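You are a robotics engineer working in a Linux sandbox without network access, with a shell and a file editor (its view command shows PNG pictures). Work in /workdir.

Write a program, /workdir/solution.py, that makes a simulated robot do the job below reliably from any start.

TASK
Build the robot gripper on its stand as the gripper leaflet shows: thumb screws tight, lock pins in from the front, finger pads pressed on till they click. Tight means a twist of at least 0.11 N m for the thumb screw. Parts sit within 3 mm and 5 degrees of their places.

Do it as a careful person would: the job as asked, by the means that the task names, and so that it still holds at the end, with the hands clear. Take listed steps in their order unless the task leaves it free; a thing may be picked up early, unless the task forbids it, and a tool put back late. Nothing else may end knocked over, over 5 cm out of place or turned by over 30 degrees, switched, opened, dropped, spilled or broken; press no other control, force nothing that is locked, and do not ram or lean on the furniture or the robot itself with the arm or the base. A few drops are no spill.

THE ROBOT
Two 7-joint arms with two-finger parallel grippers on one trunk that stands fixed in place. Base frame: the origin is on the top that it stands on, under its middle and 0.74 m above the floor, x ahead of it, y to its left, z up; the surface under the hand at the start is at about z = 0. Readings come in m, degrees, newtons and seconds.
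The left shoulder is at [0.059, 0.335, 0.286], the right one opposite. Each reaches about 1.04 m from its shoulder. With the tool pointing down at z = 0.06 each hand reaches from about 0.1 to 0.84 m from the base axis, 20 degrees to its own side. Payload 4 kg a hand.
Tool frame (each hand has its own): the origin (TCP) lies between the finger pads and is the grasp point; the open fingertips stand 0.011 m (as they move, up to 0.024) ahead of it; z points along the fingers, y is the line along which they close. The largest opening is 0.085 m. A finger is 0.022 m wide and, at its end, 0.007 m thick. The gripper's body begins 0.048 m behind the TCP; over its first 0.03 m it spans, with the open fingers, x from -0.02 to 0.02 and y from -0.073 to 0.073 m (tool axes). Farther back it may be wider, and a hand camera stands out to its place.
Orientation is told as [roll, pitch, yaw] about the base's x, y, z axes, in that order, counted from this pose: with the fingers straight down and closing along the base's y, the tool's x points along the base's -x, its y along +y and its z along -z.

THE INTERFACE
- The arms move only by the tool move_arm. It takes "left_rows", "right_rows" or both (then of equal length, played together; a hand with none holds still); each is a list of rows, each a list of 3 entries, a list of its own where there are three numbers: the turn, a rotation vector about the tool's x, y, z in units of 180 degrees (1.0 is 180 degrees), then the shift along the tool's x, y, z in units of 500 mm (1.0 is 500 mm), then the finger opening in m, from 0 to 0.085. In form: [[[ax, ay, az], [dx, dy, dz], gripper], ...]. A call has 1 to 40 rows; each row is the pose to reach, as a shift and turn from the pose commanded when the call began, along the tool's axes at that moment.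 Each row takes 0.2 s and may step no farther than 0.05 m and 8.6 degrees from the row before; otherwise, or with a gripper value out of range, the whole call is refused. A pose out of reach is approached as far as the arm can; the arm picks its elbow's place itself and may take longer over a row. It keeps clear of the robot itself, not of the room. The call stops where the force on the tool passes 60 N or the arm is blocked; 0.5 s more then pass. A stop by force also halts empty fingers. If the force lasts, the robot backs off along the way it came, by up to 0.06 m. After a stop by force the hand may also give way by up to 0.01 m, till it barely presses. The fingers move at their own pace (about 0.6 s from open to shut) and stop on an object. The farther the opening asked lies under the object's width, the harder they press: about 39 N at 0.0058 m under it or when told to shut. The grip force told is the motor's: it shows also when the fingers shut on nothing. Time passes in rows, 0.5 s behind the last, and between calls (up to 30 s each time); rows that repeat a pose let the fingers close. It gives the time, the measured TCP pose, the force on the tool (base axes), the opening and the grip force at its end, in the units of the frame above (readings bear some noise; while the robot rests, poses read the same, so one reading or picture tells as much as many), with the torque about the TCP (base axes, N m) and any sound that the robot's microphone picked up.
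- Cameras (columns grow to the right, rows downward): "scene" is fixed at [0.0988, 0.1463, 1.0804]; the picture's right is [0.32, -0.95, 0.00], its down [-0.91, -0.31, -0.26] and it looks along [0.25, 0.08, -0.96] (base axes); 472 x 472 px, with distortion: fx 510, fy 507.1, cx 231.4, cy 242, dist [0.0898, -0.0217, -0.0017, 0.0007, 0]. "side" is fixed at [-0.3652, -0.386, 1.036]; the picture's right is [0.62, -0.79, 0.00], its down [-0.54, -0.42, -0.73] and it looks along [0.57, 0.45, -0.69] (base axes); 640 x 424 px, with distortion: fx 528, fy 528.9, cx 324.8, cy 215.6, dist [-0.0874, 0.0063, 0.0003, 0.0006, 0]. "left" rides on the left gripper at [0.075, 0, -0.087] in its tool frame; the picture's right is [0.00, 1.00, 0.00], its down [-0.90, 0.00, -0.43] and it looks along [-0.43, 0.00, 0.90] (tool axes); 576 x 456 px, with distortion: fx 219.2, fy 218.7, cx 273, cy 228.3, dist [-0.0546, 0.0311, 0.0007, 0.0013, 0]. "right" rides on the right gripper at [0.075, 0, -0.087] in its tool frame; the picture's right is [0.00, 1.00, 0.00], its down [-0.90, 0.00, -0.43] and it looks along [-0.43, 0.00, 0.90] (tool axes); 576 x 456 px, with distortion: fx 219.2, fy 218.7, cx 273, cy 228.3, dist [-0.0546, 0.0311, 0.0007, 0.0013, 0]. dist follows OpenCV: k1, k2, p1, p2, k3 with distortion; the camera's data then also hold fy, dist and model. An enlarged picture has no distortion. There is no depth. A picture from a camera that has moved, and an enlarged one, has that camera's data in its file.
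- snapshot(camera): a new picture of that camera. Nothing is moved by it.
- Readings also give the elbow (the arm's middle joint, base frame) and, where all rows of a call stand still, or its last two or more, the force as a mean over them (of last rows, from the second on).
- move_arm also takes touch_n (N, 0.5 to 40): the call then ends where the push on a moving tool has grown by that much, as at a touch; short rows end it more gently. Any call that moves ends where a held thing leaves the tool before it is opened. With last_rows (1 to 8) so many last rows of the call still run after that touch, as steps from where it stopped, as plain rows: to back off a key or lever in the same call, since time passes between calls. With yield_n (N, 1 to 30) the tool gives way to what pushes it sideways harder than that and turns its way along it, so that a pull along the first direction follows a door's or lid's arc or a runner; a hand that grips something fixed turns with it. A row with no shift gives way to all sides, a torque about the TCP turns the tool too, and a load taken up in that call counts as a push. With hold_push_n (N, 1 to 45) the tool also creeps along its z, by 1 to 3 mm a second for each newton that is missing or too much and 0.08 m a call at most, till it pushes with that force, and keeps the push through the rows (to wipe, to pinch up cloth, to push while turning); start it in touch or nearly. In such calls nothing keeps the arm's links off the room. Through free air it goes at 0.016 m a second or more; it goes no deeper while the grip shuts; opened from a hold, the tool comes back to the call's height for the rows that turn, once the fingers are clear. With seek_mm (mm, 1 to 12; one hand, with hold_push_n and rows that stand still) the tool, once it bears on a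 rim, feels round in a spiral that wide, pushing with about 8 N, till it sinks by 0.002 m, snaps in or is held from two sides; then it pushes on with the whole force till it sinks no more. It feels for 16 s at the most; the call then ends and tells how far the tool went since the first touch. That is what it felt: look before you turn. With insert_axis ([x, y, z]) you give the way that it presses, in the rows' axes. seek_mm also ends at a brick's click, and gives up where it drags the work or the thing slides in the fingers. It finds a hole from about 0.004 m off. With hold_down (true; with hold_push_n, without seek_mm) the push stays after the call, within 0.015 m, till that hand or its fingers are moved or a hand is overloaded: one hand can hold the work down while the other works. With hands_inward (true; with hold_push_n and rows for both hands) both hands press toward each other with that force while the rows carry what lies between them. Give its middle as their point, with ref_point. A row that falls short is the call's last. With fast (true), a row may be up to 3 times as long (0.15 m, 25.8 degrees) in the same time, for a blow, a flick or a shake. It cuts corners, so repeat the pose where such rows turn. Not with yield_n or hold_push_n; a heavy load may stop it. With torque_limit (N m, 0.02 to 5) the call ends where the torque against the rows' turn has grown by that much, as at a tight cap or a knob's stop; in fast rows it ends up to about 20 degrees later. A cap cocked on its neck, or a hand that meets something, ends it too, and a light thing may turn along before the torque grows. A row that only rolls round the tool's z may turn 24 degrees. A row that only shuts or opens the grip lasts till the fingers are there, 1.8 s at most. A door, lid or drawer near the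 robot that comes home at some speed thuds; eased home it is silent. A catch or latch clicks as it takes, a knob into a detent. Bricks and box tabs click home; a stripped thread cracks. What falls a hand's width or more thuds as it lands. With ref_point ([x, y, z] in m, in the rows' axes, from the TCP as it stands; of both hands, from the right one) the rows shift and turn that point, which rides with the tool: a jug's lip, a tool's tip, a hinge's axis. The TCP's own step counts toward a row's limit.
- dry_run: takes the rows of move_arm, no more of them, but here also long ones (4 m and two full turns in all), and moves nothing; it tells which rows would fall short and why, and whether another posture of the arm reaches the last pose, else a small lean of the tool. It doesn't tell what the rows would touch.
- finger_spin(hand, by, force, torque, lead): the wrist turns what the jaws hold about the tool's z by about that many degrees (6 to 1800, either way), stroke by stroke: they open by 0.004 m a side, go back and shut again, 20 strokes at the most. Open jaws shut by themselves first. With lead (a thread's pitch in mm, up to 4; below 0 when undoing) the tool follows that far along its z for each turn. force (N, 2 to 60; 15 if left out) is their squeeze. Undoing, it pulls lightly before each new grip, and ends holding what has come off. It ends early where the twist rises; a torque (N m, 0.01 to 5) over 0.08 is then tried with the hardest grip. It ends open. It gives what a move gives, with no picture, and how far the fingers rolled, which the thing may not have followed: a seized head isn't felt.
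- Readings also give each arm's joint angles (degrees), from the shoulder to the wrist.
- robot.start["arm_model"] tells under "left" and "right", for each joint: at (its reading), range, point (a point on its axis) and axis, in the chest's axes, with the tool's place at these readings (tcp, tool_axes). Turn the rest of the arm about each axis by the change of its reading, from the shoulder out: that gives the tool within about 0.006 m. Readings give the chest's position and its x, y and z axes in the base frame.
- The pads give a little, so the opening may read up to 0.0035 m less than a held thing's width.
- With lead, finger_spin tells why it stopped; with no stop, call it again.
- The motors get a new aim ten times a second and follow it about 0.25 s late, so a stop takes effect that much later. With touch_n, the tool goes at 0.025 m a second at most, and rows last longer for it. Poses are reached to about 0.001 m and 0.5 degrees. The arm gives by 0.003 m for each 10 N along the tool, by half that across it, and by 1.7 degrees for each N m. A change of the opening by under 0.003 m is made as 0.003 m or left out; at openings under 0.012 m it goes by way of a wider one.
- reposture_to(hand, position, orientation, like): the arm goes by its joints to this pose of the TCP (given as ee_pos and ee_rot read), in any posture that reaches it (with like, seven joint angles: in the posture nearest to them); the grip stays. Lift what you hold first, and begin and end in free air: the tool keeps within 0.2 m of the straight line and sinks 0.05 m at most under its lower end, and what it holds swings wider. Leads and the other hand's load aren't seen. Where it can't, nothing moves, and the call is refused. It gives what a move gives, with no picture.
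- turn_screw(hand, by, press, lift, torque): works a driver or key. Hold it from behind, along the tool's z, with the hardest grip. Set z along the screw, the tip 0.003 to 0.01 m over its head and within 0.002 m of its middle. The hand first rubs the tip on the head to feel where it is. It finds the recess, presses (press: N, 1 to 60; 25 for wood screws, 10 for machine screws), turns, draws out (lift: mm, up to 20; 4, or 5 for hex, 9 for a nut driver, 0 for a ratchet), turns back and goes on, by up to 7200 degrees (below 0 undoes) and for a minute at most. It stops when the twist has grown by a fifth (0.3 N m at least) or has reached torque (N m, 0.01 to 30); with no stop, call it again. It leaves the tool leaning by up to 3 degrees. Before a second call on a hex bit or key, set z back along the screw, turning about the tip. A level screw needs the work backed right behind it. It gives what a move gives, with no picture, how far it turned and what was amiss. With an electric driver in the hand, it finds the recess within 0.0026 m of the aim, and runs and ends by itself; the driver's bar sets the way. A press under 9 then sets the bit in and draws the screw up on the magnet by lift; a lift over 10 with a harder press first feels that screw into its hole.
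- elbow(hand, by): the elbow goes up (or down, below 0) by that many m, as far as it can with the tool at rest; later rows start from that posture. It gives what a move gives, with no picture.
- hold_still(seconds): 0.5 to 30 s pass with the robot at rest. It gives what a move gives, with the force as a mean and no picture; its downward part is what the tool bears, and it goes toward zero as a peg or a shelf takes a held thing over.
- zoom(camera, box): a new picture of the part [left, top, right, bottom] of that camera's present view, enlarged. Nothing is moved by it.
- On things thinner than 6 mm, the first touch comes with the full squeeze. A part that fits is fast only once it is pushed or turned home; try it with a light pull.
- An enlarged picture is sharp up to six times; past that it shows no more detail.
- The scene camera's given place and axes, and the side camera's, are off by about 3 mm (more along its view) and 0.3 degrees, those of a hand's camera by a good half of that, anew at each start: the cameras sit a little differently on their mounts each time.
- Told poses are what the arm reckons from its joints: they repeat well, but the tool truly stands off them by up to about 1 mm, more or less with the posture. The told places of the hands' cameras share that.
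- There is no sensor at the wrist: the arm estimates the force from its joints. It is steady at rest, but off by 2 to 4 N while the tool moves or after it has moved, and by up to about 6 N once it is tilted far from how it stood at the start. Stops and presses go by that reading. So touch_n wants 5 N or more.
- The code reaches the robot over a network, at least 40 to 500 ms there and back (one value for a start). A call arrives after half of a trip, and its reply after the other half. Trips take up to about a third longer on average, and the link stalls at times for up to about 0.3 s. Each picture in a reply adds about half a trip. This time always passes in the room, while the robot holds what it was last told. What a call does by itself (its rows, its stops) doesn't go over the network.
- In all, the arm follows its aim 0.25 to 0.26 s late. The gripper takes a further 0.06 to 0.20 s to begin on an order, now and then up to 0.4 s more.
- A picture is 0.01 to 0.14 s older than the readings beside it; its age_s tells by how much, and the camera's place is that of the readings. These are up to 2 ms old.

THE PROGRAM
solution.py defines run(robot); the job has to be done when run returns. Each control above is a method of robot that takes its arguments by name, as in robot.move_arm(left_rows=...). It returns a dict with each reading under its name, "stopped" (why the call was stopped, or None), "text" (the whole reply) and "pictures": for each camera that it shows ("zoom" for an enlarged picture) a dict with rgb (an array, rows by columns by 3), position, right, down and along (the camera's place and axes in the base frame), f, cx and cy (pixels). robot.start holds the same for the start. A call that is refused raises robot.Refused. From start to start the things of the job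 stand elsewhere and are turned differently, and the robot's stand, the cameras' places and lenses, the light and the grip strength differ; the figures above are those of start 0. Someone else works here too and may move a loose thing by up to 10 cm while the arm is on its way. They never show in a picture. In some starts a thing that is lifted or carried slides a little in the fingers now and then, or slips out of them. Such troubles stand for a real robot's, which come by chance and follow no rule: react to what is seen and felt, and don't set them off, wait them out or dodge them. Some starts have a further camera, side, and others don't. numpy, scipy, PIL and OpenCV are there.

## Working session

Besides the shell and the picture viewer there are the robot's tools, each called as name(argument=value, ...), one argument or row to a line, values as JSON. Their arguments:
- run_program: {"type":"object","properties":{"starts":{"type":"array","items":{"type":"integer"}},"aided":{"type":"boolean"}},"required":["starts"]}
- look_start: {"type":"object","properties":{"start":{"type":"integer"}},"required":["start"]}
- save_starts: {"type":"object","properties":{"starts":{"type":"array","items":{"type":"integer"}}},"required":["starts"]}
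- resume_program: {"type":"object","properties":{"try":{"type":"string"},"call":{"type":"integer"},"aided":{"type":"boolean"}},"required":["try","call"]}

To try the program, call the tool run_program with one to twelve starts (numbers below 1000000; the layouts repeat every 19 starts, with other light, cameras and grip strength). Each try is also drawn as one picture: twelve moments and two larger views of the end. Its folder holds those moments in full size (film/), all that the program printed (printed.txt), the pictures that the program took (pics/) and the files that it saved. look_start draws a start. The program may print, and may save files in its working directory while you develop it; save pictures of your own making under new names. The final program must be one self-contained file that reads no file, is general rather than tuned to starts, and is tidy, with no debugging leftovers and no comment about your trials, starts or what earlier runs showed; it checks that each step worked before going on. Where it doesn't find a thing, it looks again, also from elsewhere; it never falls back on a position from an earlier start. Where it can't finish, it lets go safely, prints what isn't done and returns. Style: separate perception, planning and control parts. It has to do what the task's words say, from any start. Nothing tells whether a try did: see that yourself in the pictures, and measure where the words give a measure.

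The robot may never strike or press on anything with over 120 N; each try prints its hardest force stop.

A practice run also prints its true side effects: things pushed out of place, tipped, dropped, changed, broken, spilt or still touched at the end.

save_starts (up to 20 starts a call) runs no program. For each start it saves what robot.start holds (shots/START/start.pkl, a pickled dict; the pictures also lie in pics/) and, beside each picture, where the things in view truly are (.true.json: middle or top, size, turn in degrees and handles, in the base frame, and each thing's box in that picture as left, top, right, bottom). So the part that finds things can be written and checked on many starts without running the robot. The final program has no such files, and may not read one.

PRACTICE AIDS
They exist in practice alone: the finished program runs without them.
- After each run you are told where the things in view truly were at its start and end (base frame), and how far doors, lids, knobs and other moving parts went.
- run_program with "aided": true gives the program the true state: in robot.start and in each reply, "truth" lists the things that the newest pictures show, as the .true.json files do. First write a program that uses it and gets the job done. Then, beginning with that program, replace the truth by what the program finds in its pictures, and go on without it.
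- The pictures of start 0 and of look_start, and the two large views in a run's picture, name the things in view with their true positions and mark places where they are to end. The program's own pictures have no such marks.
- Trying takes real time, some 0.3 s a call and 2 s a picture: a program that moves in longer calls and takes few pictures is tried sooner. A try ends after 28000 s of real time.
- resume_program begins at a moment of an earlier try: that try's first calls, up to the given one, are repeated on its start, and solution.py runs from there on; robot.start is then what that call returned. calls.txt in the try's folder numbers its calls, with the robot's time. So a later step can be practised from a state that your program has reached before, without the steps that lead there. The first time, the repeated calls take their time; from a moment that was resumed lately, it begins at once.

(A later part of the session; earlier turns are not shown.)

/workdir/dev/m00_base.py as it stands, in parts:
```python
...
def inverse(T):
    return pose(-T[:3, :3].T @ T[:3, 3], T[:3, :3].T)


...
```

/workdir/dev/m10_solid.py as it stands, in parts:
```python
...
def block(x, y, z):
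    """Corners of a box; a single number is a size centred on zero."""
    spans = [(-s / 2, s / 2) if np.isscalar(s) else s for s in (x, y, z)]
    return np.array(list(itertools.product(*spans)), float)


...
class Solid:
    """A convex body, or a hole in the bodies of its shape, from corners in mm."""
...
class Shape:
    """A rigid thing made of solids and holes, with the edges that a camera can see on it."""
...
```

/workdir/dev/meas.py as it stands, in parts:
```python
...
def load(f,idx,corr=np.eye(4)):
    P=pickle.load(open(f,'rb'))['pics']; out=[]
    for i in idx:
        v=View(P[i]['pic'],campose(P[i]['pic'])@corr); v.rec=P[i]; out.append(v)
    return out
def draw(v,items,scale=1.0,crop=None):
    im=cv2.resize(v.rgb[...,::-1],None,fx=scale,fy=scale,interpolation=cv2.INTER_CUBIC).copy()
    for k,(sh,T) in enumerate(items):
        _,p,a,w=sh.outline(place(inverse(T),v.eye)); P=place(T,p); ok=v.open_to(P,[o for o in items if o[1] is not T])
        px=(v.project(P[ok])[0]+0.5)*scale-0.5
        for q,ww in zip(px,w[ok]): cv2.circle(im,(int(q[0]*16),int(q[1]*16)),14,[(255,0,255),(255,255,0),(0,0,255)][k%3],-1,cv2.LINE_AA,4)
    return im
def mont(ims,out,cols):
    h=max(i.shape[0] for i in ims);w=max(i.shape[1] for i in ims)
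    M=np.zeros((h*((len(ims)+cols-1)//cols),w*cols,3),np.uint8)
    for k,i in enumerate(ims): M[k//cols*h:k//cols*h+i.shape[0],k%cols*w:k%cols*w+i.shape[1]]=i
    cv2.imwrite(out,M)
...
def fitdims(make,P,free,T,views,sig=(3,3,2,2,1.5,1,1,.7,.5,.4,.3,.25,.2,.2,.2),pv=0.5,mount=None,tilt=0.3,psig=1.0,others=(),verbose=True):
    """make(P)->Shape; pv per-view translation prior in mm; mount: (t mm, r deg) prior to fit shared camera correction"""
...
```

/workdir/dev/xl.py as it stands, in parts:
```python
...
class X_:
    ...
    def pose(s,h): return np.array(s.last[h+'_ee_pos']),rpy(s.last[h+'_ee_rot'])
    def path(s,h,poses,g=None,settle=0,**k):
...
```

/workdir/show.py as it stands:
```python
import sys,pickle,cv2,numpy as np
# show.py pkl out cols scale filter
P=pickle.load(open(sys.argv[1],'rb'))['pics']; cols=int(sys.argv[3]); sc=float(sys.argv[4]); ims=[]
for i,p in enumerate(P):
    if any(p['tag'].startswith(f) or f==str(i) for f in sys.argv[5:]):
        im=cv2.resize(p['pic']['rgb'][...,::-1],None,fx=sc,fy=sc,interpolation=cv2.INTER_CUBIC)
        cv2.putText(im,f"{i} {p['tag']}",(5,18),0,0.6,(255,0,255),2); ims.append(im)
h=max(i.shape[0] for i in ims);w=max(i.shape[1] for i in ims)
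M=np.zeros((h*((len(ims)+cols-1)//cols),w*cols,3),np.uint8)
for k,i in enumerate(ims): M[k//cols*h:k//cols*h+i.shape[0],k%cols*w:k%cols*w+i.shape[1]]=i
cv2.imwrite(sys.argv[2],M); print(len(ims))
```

View /workdir/tmp/a.png

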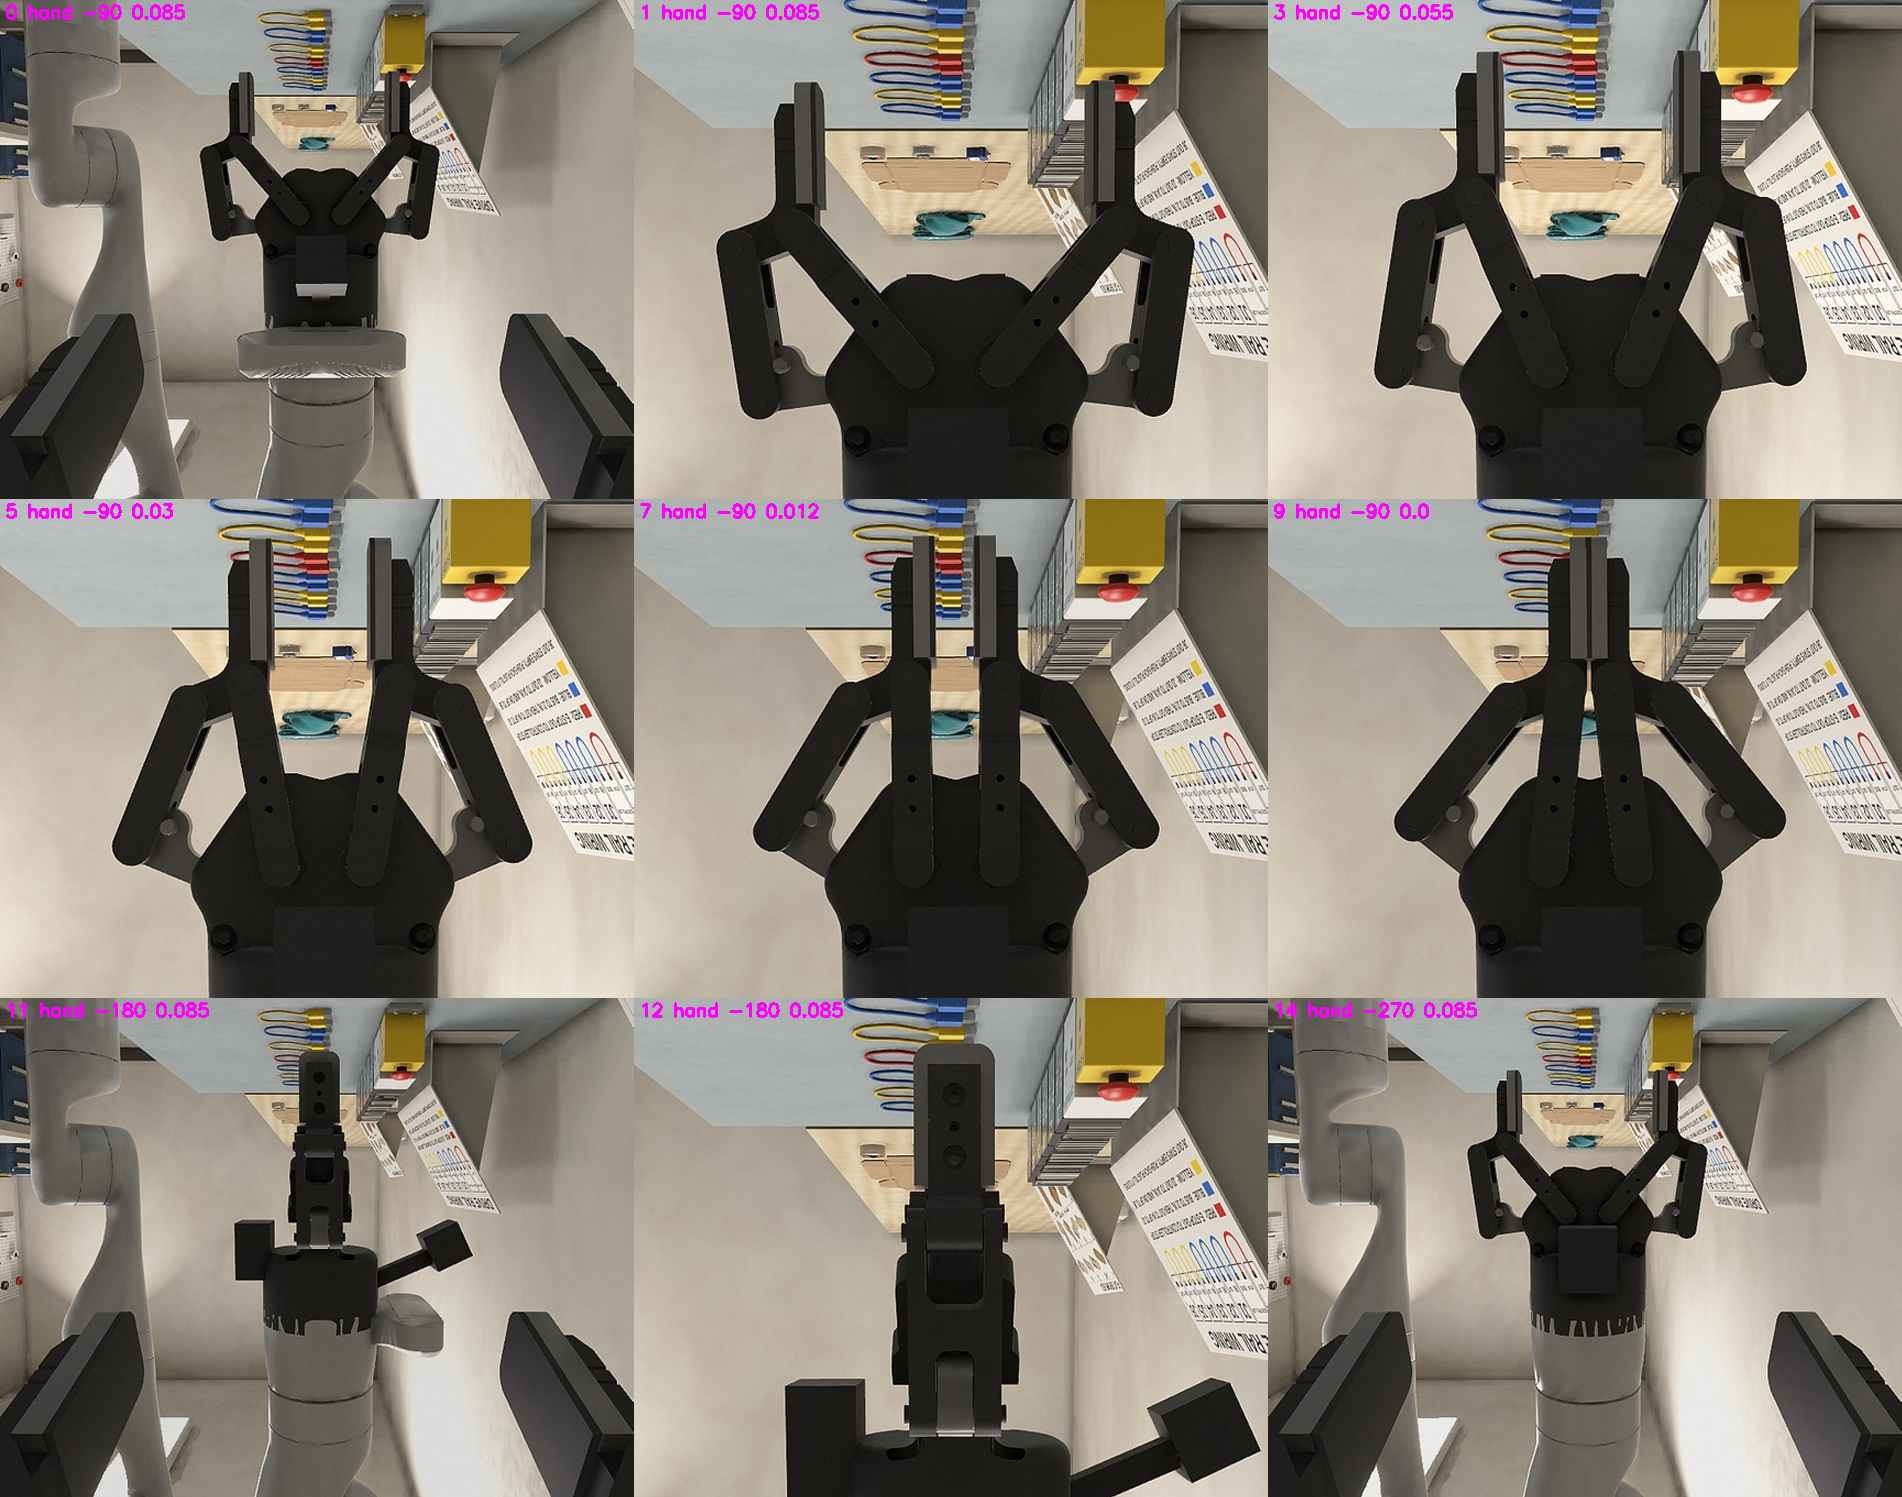

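View /workdir/tmp/b.png

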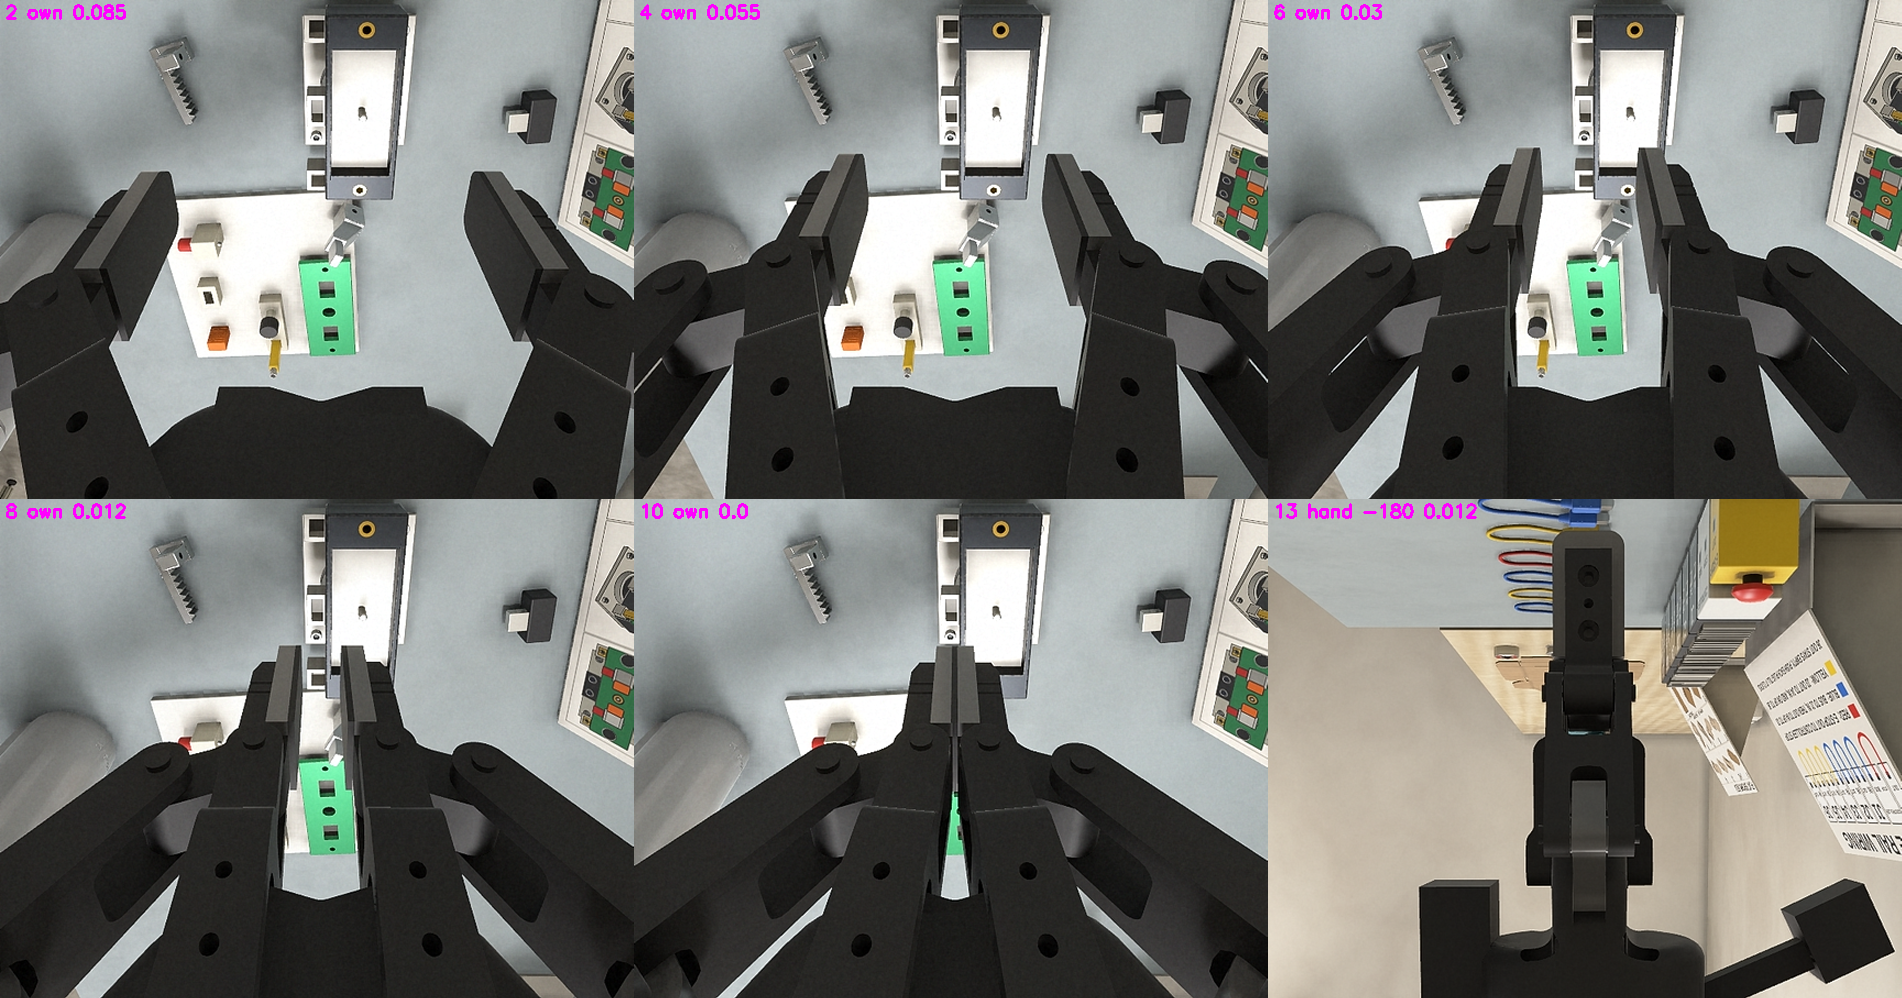

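```bash
cd /workdir; cat > tmp/h4.py <<'E'
import os; os.environ['OPENBLAS_NUM_THREADS']='1'
import sys,time; sys.path.insert(0,'/workdir/dev')
from meas import *
from xl import rpy
D=pickle.load(open('runs/006_start28/x.pkl','rb'))['pics']
def pads(w):
  def make(P):
    g=P.get; dy=37-(85.4-w)/2; tip=-77.5+np.sqrt(57.49**2-dy**2)+44.5; S=[]
    r=g('r'); a=np.radians(np.arange(0,91,15))
    prof=[(s*(g('hw')-r+r*np.cos(t)),tip-r+r*np.sin(t)) for s in(-1,1) for t in a]+[(s*g('hw'),tip-g('len')) for s in(-1,1)]
    for s in(-1,1):
        S.append(Solid([(x,s*(w/2+y),z) for x,z in prof for y in(g('y0'),g('y1'))],'dark'))
        S.append(Solid(block(g('bw'),(s*(w/2+g('y1')),s*(w/2+g('b1'))),(tip-45,tip-g('b0'))),'dark'))
    return Shape(S,1.0)
  return make
P=dict(r=5.01,hw=11.02,len=37.53,y0=0.04,y1=6.85,bw=14.5,b1=13.06,b0=6.07)
ims=[]
for i in (2,4,6,8):
    v=load('runs/006_start28/x.pkl',[i])[0]; p,R=v.rec['pose']; T=pose(p,R); w=v.rec['width']*1000
    print(w, v.f, (inverse(T)@v.camera)[:3,3]*1000)
    Q,T2,C=fitdims(pads(w),P,['r','len','y1','b1','b0','bw','hw'],T,[v],pv=0.001,tilt=0.01,sig=(3,2,2,1.5,1,1,.7,.5,.3,.2,.15,.15),psig=0.7)
    print('eye in tool',(inverse(T2)@v.camera)[:3,3]*1000)
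    ims.append(draw(v,[(pads(w)(Q),T2)],1.6))
mont(ims,'tmp/a.png',2)
E
python tmp/h4.py; python - <<'E'
import json,pickle,numpy as np
np.set_printoptions(precision=3,suppress=True,linewidth=200)
for s in range(19):
    d=pickle.load(open(f'/workdir/shots/{s}/start.pkl','rb'))
    th={}
    for c in ('scene','side','left','right'):
        try:
            for t in json.load(open(f'/workdir/shots/{s}/pics/000_{c}.true.json'))['things']: th[(t['name'],tuple(t['centre']))]=t
        except FileNotFoundError: pass
    pins=[t for t in th.values() if t['name']=='lock pin']; out=''
    for p in sorted(pins,key=lambda t:t['centre'][1]):
        a=np.radians(p['yaw']); R=np.array([[np.cos(a),np.sin(a)],[-np.sin(a),np.cos(a)]])
        for n in('jaw sensor','thumb screw','gripper cover','finger pad','gripper finger'):
            c=[R@(np.array(t['centre'][:2])-p['centre'][:2]) for t in th.values() if t['name']==n]
            if c: c=min(c,key=lambda c:np.linalg.norm(c-[0.1,0.05])); out+=f' {n[-6:]} {(c*1000).round().astype(int)}' if np.linalg.norm(c)<.3 else ''
        out+=' |'
    print(s,np.array(d['left_ee_pos']),np.array(d['right_ee_pos']),out)
E
```

```text
85.1 376.5 [ 75.756    1.3149 -87.7703]
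T [331.7241 -79.4859 250.568 ] [-179.9001   -0.1      89.8613]
score [0.6553] rms [0.0696]
r=5.05(0.50)  len=37.39(0.27)  y1=6.64(0.20)  b1=13.34(0.26)  b0=6.38(0.53)  bw=14.44(0.49)  hw=10.96(0.14)
per view [[-0.0, -0.0, -0.0]]
eye in tool [ 75.2375  -0.157  -86.7008]
55.1 376.5 [ 75.756    1.3149 -87.7703]
T [331.7062 -79.4528 250.6326] [-179.9001   -0.1      89.8875]
score [0.651] rms [0.0636]
r=5.00(0.54)  len=37.34(0.32)  y1=6.65(0.19)  b1=13.42(0.23)  b0=6.41(0.53)  bw=14.32(0.50)  hw=10.93(0.18)
per view [[-0.0, -0.0, -0.0]]
eye in tool [ 75.2043  -0.1046 -86.6363]
30.3 376.5 [ 75.756    1.3149 -87.7703]
T [331.6892 -79.8026 250.3217] [-179.9001   -0.1      89.9099]
score [0.6268] rms [0.0709]
r=4.95(0.56)  len=37.28(0.34)  y1=6.65(0.18)  b1=13.51(0.21)  b0=6.38(0.54)  bw=14.43(0.49)  hw=11.04(0.22)
per view [[-0.0, -0.0, -0.0]]
eye in tool [ 75.5547  -0.0594 -86.9466]
11.799999999999999 376.5 [ 75.756    1.3149 -87.7703]
T [331.6818 -78.4043 251.9145] [-179.9      -0.0999   89.8686]
score [0.5562] rms [0.1035]
r=5.13(0.60)  len=37.12(0.36)  y1=6.65(0.17)  b1=13.42(0.23)  b0=6.53(0.56)  bw=14.07(0.55)  hw=10.76(0.28)
per view [[-0.0, -0.0, -0.0]]
eye in tool [ 74.1536  -0.1005 -85.3563]
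0 [0.401 0.523 0.32 ] [0.376 0.022 0.326]  sensor [161  57]  screw [109  57]  cover [111 121] er pad [168  -4] finger [-24 106] | sensor [161  55]  screw [108  56] er pad [148 -11] finger [-15 125] |
1 [0.436 0.614 0.307] [0.376 0.008 0.319]  sensor [161  55]  screw [109  55]  cover [112 119] er pad [149 -11] finger [-20 131] | sensor [161  56]  screw [109  56] er pad [149 -10] finger [-15 124] |
2 [0.501 0.464 0.336] [ 0.454 -0.078  0.337]  sensor [161  55]  screw [110  56]  cover [112 119] er pad [149 -10] finger [ -1 139] | sensor [161  55]  screw [109  56] er pad [138  -7] finger [-16 123] |
3 [0.478 0.367 0.331] [ 0.451 -0.092  0.311]  sensor [162  56]  screw [109  56]  cover [111 120] er pad [149  -9] finger [-15 124] | sensor [161  55]  screw [109  56] er pad [149 -10] finger [ 19 131] |
4 [0.373 0.504 0.314] [0.374 0.039 0.285]  sensor [161  55]  screw [109  56]  cover [112 120] er pad [135   4] finger [-30 107] | sensor [161  56]  screw [27  5] er pad [149 -10] finger [-15 124] |
5 [0.46  0.289 0.27 ] [ 0.367 -0.086  0.37 ]  sensor [160  58]  screw [65 71]  cover [110 121] er pad [117   2] finger [  0 133] | sensor [161  55]  screw [109  55] er pad [128 -18] finger [-15 124] |
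6 [0.431 0.16  0.313] [ 0.436 -0.144  0.307]  sensor [161  55]  screw [109  56]  cover [111 119] er pad [131  10] finger [-15 123] | sensor [161  56]  screw [109  56] er pad [164  -7] finger [ 12 135] |
7 [0.416 0.198 0.331] [ 0.369 -0.075  0.366]  sensor [161  57]  screw [109  57]  cover [111 121] er pad [149 -10] finger [-23 134] | sensor [161  55]  screw [109  55] er pad [125  -8] finger [-15 124] |
8 [0.425 0.34  0.313] [ 0.453 -0.083  0.357]  sensor [161  55]  screw [110  55]  cover [112 119] er pad [150 -12] finger [-14 123] | sensor [161  57]  screw [108  -5] er pad [149  -9] finger [-24 106] |
9 [0.542 0.029 0.316] [ 0.425 -0.403  0.307]  sensor [161  55]  screw [109  56]  cover [112 120] er pad [150 -10] finger [-15 141] | sensor [161  56]  screw [109  56] er pad [136  -7] finger [-16 124] |
10 [0.415 0.497 0.353] [0.376 0.012 0.291]  sensor [160  57]  screw [108  58]  cover [110 121] er pad [149  -8] finger [-17 124] | sensor [161  56]  screw [109  56] er pad [165   3] finger [  9 116] |
11 [0.474 0.265 0.311] [ 0.432 -0.158  0.327]  sensor [161  55]  screw [110  55]  cover [112 119] er pad [149 -11] finger [-15 124] | sensor [161  56]  screw [109  56] er pad [150 -10] finger [ -2 114] |
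12 [0.377 0.474 0.33 ] [0.374 0.041 0.357]  sensor [161  56]  screw [109  56]  cover [111 120] er pad [149 -10] finger [-16 107] | sensor [161  55]  screw [109  56] er pad [161 -26] finger [-15 124] |
13 [0.378 0.57  0.373] [0.371 0.061 0.246]  sensor [161  55]  screw [109  56]  cover [111 120] er pad [149 -11] finger [-15  96] | sensor [161  56]  screw [109  56] er pad [149 -10] finger [ 18 108] |
14 [0.458 0.035 0.364] [ 0.369 -0.274  0.355]  sensor [161  57]  screw [109  57]  cover [111 120] er pad [150  -9] finger [-19 142] | sensor [161  57]  screw [109  57] er pad [131  -6] finger [-16 124] |
15 [0.431 0.331 0.293] [ 0.453 -0.078  0.361]  sensor [161  56]  screw [109  56]  cover [111 120] er pad [149 -10] finger [-16 124] | sensor [161  55]  screw [109  56] er pad [137 -14] finger [ 12 123] |
16 [0.543 0.005 0.281] [ 0.434 -0.327  0.276]  sensor [161  54]  screw [106  36]  cover [112 119] er pad [149 -12] finger [-15 124] | sensor [161  56]  screw [108  56] er pad [149 -10] finger [-16 124] |
17 [0.438 0.471 0.35 ] [0.372 0.052 0.247]  sensor [161  55]  screw [109  56]  cover [111 119] er pad [138  -9] finger [-15 124] | sensor [162  56]  screw [127  76] er pad [149 -10] finger [ 14 117] |
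18 [0.465 0.281 0.317] [ 0.44  -0.135  0.31 ]  sensor [161  56]  screw [109  56]  cover [112 120] er pad [150 -10] finger [-14 123] | sensor [161  56]  screw [109  56] er pad [149 -10] finger [ 29 110] |
```

View /workdir/tmp/a.png

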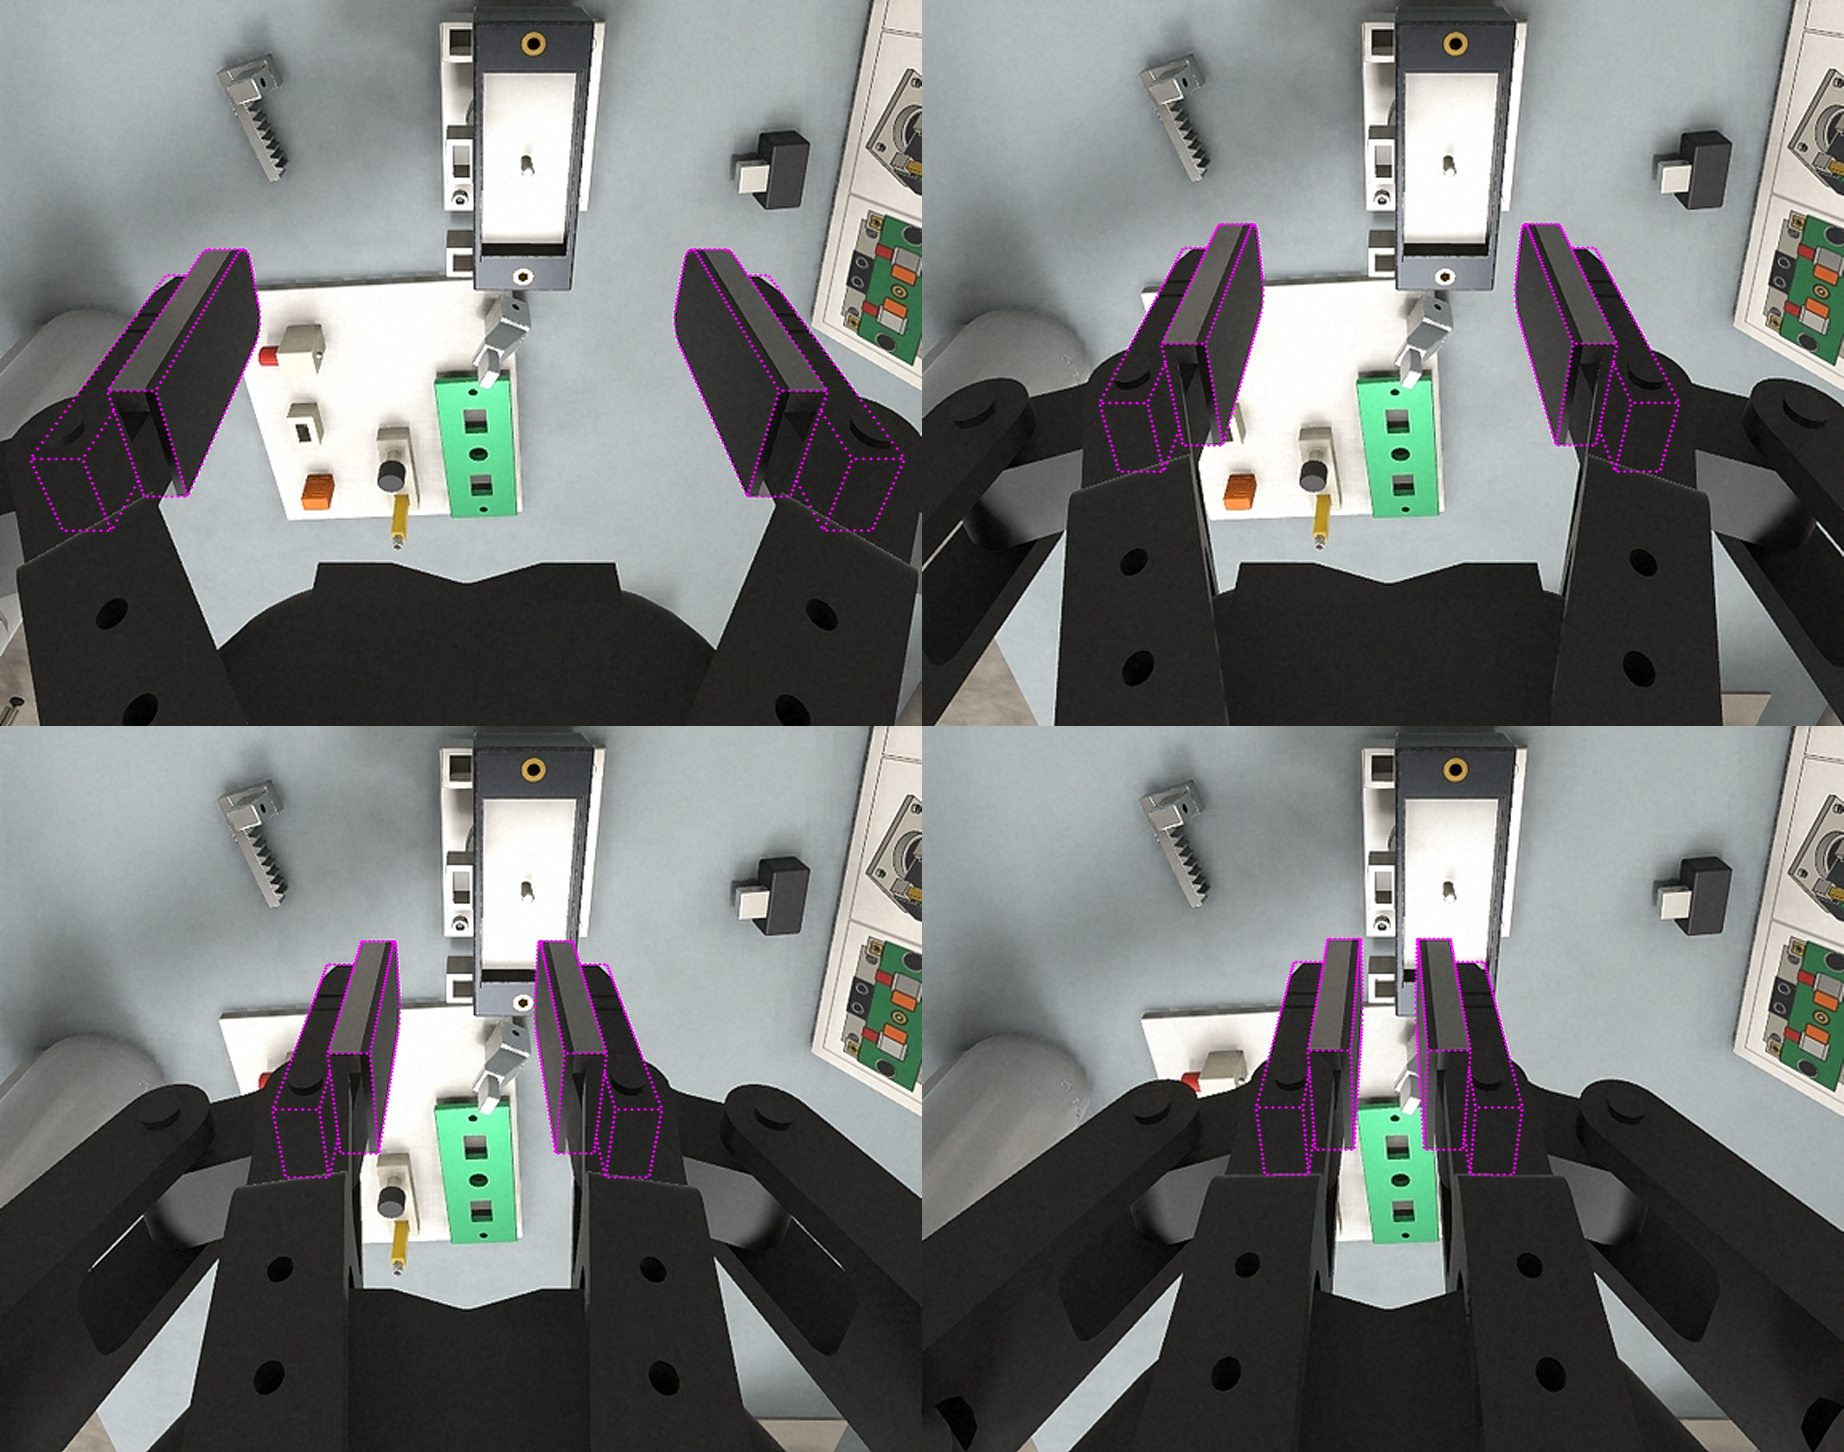

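```bash
cd /workdir; python show.py runs/006_start28/x.pkl tmp/a.png 2 1.3 mast; python - <<'E'
import pickle,cv2,numpy as np
ims=[]
for s in (5,9,1,17):
    d=pickle.load(open(f'/workdir/shots/{s}/start.pkl','rb')); P=d['pictures']
    c='side' if 'side' in P else 'scene'
    im=P[c]['rgb'][...,::-1]; ims.append(cv2.resize(im,(int(im.shape[1]*560/im.shape[0]),560)))
    print(s,c,P['scene']['position'],d['chest position'])
import sys; sys.path.insert(0,'/workdir/dev')
from meas import mont
mont(ims+[cv2.imread('/workdir/tmp/a.png')[:,:748],cv2.imread('/workdir/tmp/a.png')[:,748:]],'/workdir/tmp/b.png',2)
for s in range(19):
    d=pickle.load(open(f'/workdir/shots/{s}/start.pkl','rb')); print(s,np.round(d['pictures']['scene']['position'],2),d['chest position'],d['left_joint angles'],d['right_joint angles'])
E
```

```text
2
5 side [-0.0825 -0.1087  1.0778] [0.0001, -0.0001, 0.2859]
9 side [ 0.1317 -0.0869  1.0388] [0.0001, -0.0, 0.2857]
1 side [0.3393 0.1847 1.058 ] [-0.0002, 0.0, 0.2855]
17 side [-0.2211  0.9002  0.6733] [-0.0, 0.0001, 0.2857]
0 [0.1  0.15 1.08] [0.0, 0.0001, 0.2859] [-9.5, 11.9, 25.3, 91.5, -5.2, 77.8, -144.7] [48.7, 22.4, 1.3, 74.7, -0.5, 82.9, 132.5]
1 [0.34 0.18 1.06] [-0.0002, 0.0, 0.2855] [-20.5, 23.3, 25.8, 78.7, -10.0, 80.2, -133.9] [47.9, 21.2, 1.7, 77.9, -0.6, 80.9, 133.8]
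2 [0.05 0.1  1.11] [-0.0001, 0.0001, 0.2858] [5.4, 22.2, 34.7, 76.4, -12.5, 85.1, -151.6] [21.4, 22.6, -17.3, 73.7, 6.7, 84.6, 141.8]
3 [0.05 0.02 1.15] [0.0, 0.0001, 0.2859] [39.7, 23.1, 67.0, 86.0, -21.3, 84.9, -152.5] [20.5, 21.7, -16.0, 79.6, 6.0, 79.5, 143.4]
4 [0.3  0.16 1.13] [0.0, 0.0, 0.2857] [-0.1, 7.5, 33.6, 98.3, -4.2, 75.5, -145.4] [52.1, 25.0, 4.1, 78.3, -1.6, 76.8, 132.2]
5 [-0.08 -0.11  1.08] [0.0001, -0.0001, 0.2859] [133.9, -49.7, 80.6, 97.7, 48.9, 92.2, 124.2] [22.5, 11.9, -20.3, 82.3, 4.1, 86.5, 137.3]
6 [0.18 0.14 1.09] [-0.0001, 0.0001, 0.2859] [-10.3, 20.4, -49.0, 87.9, 15.6, 78.7, 140.1] [0.4, 19.5, -36.2, 86.8, 11.6, 77.6, 142.6]
7 [ 0.03 -0.06  1.08] [0.0, -0.0001, 0.2857] [0.5, 11.1, -24.3, 90.8, 4.8, 79.0, 154.7] [28.2, 12.5, -14.3, 81.8, 3.0, 86.0, 137.6]
8 [-0.08 -0.08  1.05] [0.0, -0.0001, 0.2858] [120.8, -44.4, 74.4, 97.9, 42.6, 95.0, 132.4] [22.7, 21.7, -14.7, 71.2, 5.3, 87.8, 143.5]
9 [ 0.13 -0.09  1.04] [0.0001, -0.0, 0.2857] [22.6, 39.0, -22.2, 51.3, 13.8, 91.7, 140.3] [32.9, 12.4, 54.9, 97.4, -10.4, 75.6, -156.1]
10 [-0.1   0.14  1.09] [0.0, 0.0, 0.2857] [-9.0, 10.9, 20.4, 86.4, -3.8, 83.4, -150.4] [47.0, 22.4, -0.1, 81.3, 0.0, 76.3, 132.9]
11 [ 0.03 -0.15  1.03] [-0.0001, -0.0002, 0.2856] [-35.8, 33.0, -75.2, 85.9, 31.8, 85.4, 140.6] [-6.3, 18.6, -42.9, 85.7, 12.7, 80.7, 142.8]
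12 [0.29 0.14 1.1 ] [0.0, -0.0001, 0.286] [-6.0, 5.3, 20.8, 97.0, -2.0, 78.1, -152.8] [49.4, 24.1, -0.4, 66.5, 0.2, 89.4, 130.2]
13 [0.09 0.13 1.08] [-0.0, -0.0001, 0.2857] [-21.3, 11.4, 20.3, 81.9, -3.9, 87.3, -138.7] [51.9, 28.6, 1.0, 79.9, -0.6, 71.5, 129.1]
14 [ 0.08 -0.03  1.05] [-0.0, 0.0, 0.2858] [27.9, 26.4, -15.2, 62.6, 6.7, 91.7, 138.7] [116.7, -30.2, 70.9, 98.9, 28.5, 91.6, 132.4]
15 [-0.07 -0.09  1.08] [-0.0001, -0.0001, 0.2858] [-54.0, 30.3, -82.2, 96.7, 30.5, 80.2, 147.2] [22.7, 22.2, -15.8, 69.6, 5.9, 88.9, 142.5]
16 [ 0.   -0.32  1.01] [-0.0, -0.0001, 0.2858] [25.9, 41.1, -18.6, 53.2, 12.1, 87.3, 139.2] [-52.2, 42.2, -93.7, 98.5, 42.2, 86.2, 133.8]
17 [-0.22  0.9   0.67] [-0.0, 0.0001, 0.2857] [11.6, 14.1, 42.5, 85.4, -9.5, 84.1, -149.0] [48.8, 27.8, -2.8, 81.2, 1.4, 71.0, 128.4]
18 [-0.04  0.09  1.1 ] [-0.0001, -0.0001, 0.2857] [-36.5, 26.1, -65.9, 87.1, 23.9, 82.3, 149.5] [0.9, 20.6, -37.5, 85.1, 12.6, 78.5, 140.9]
```

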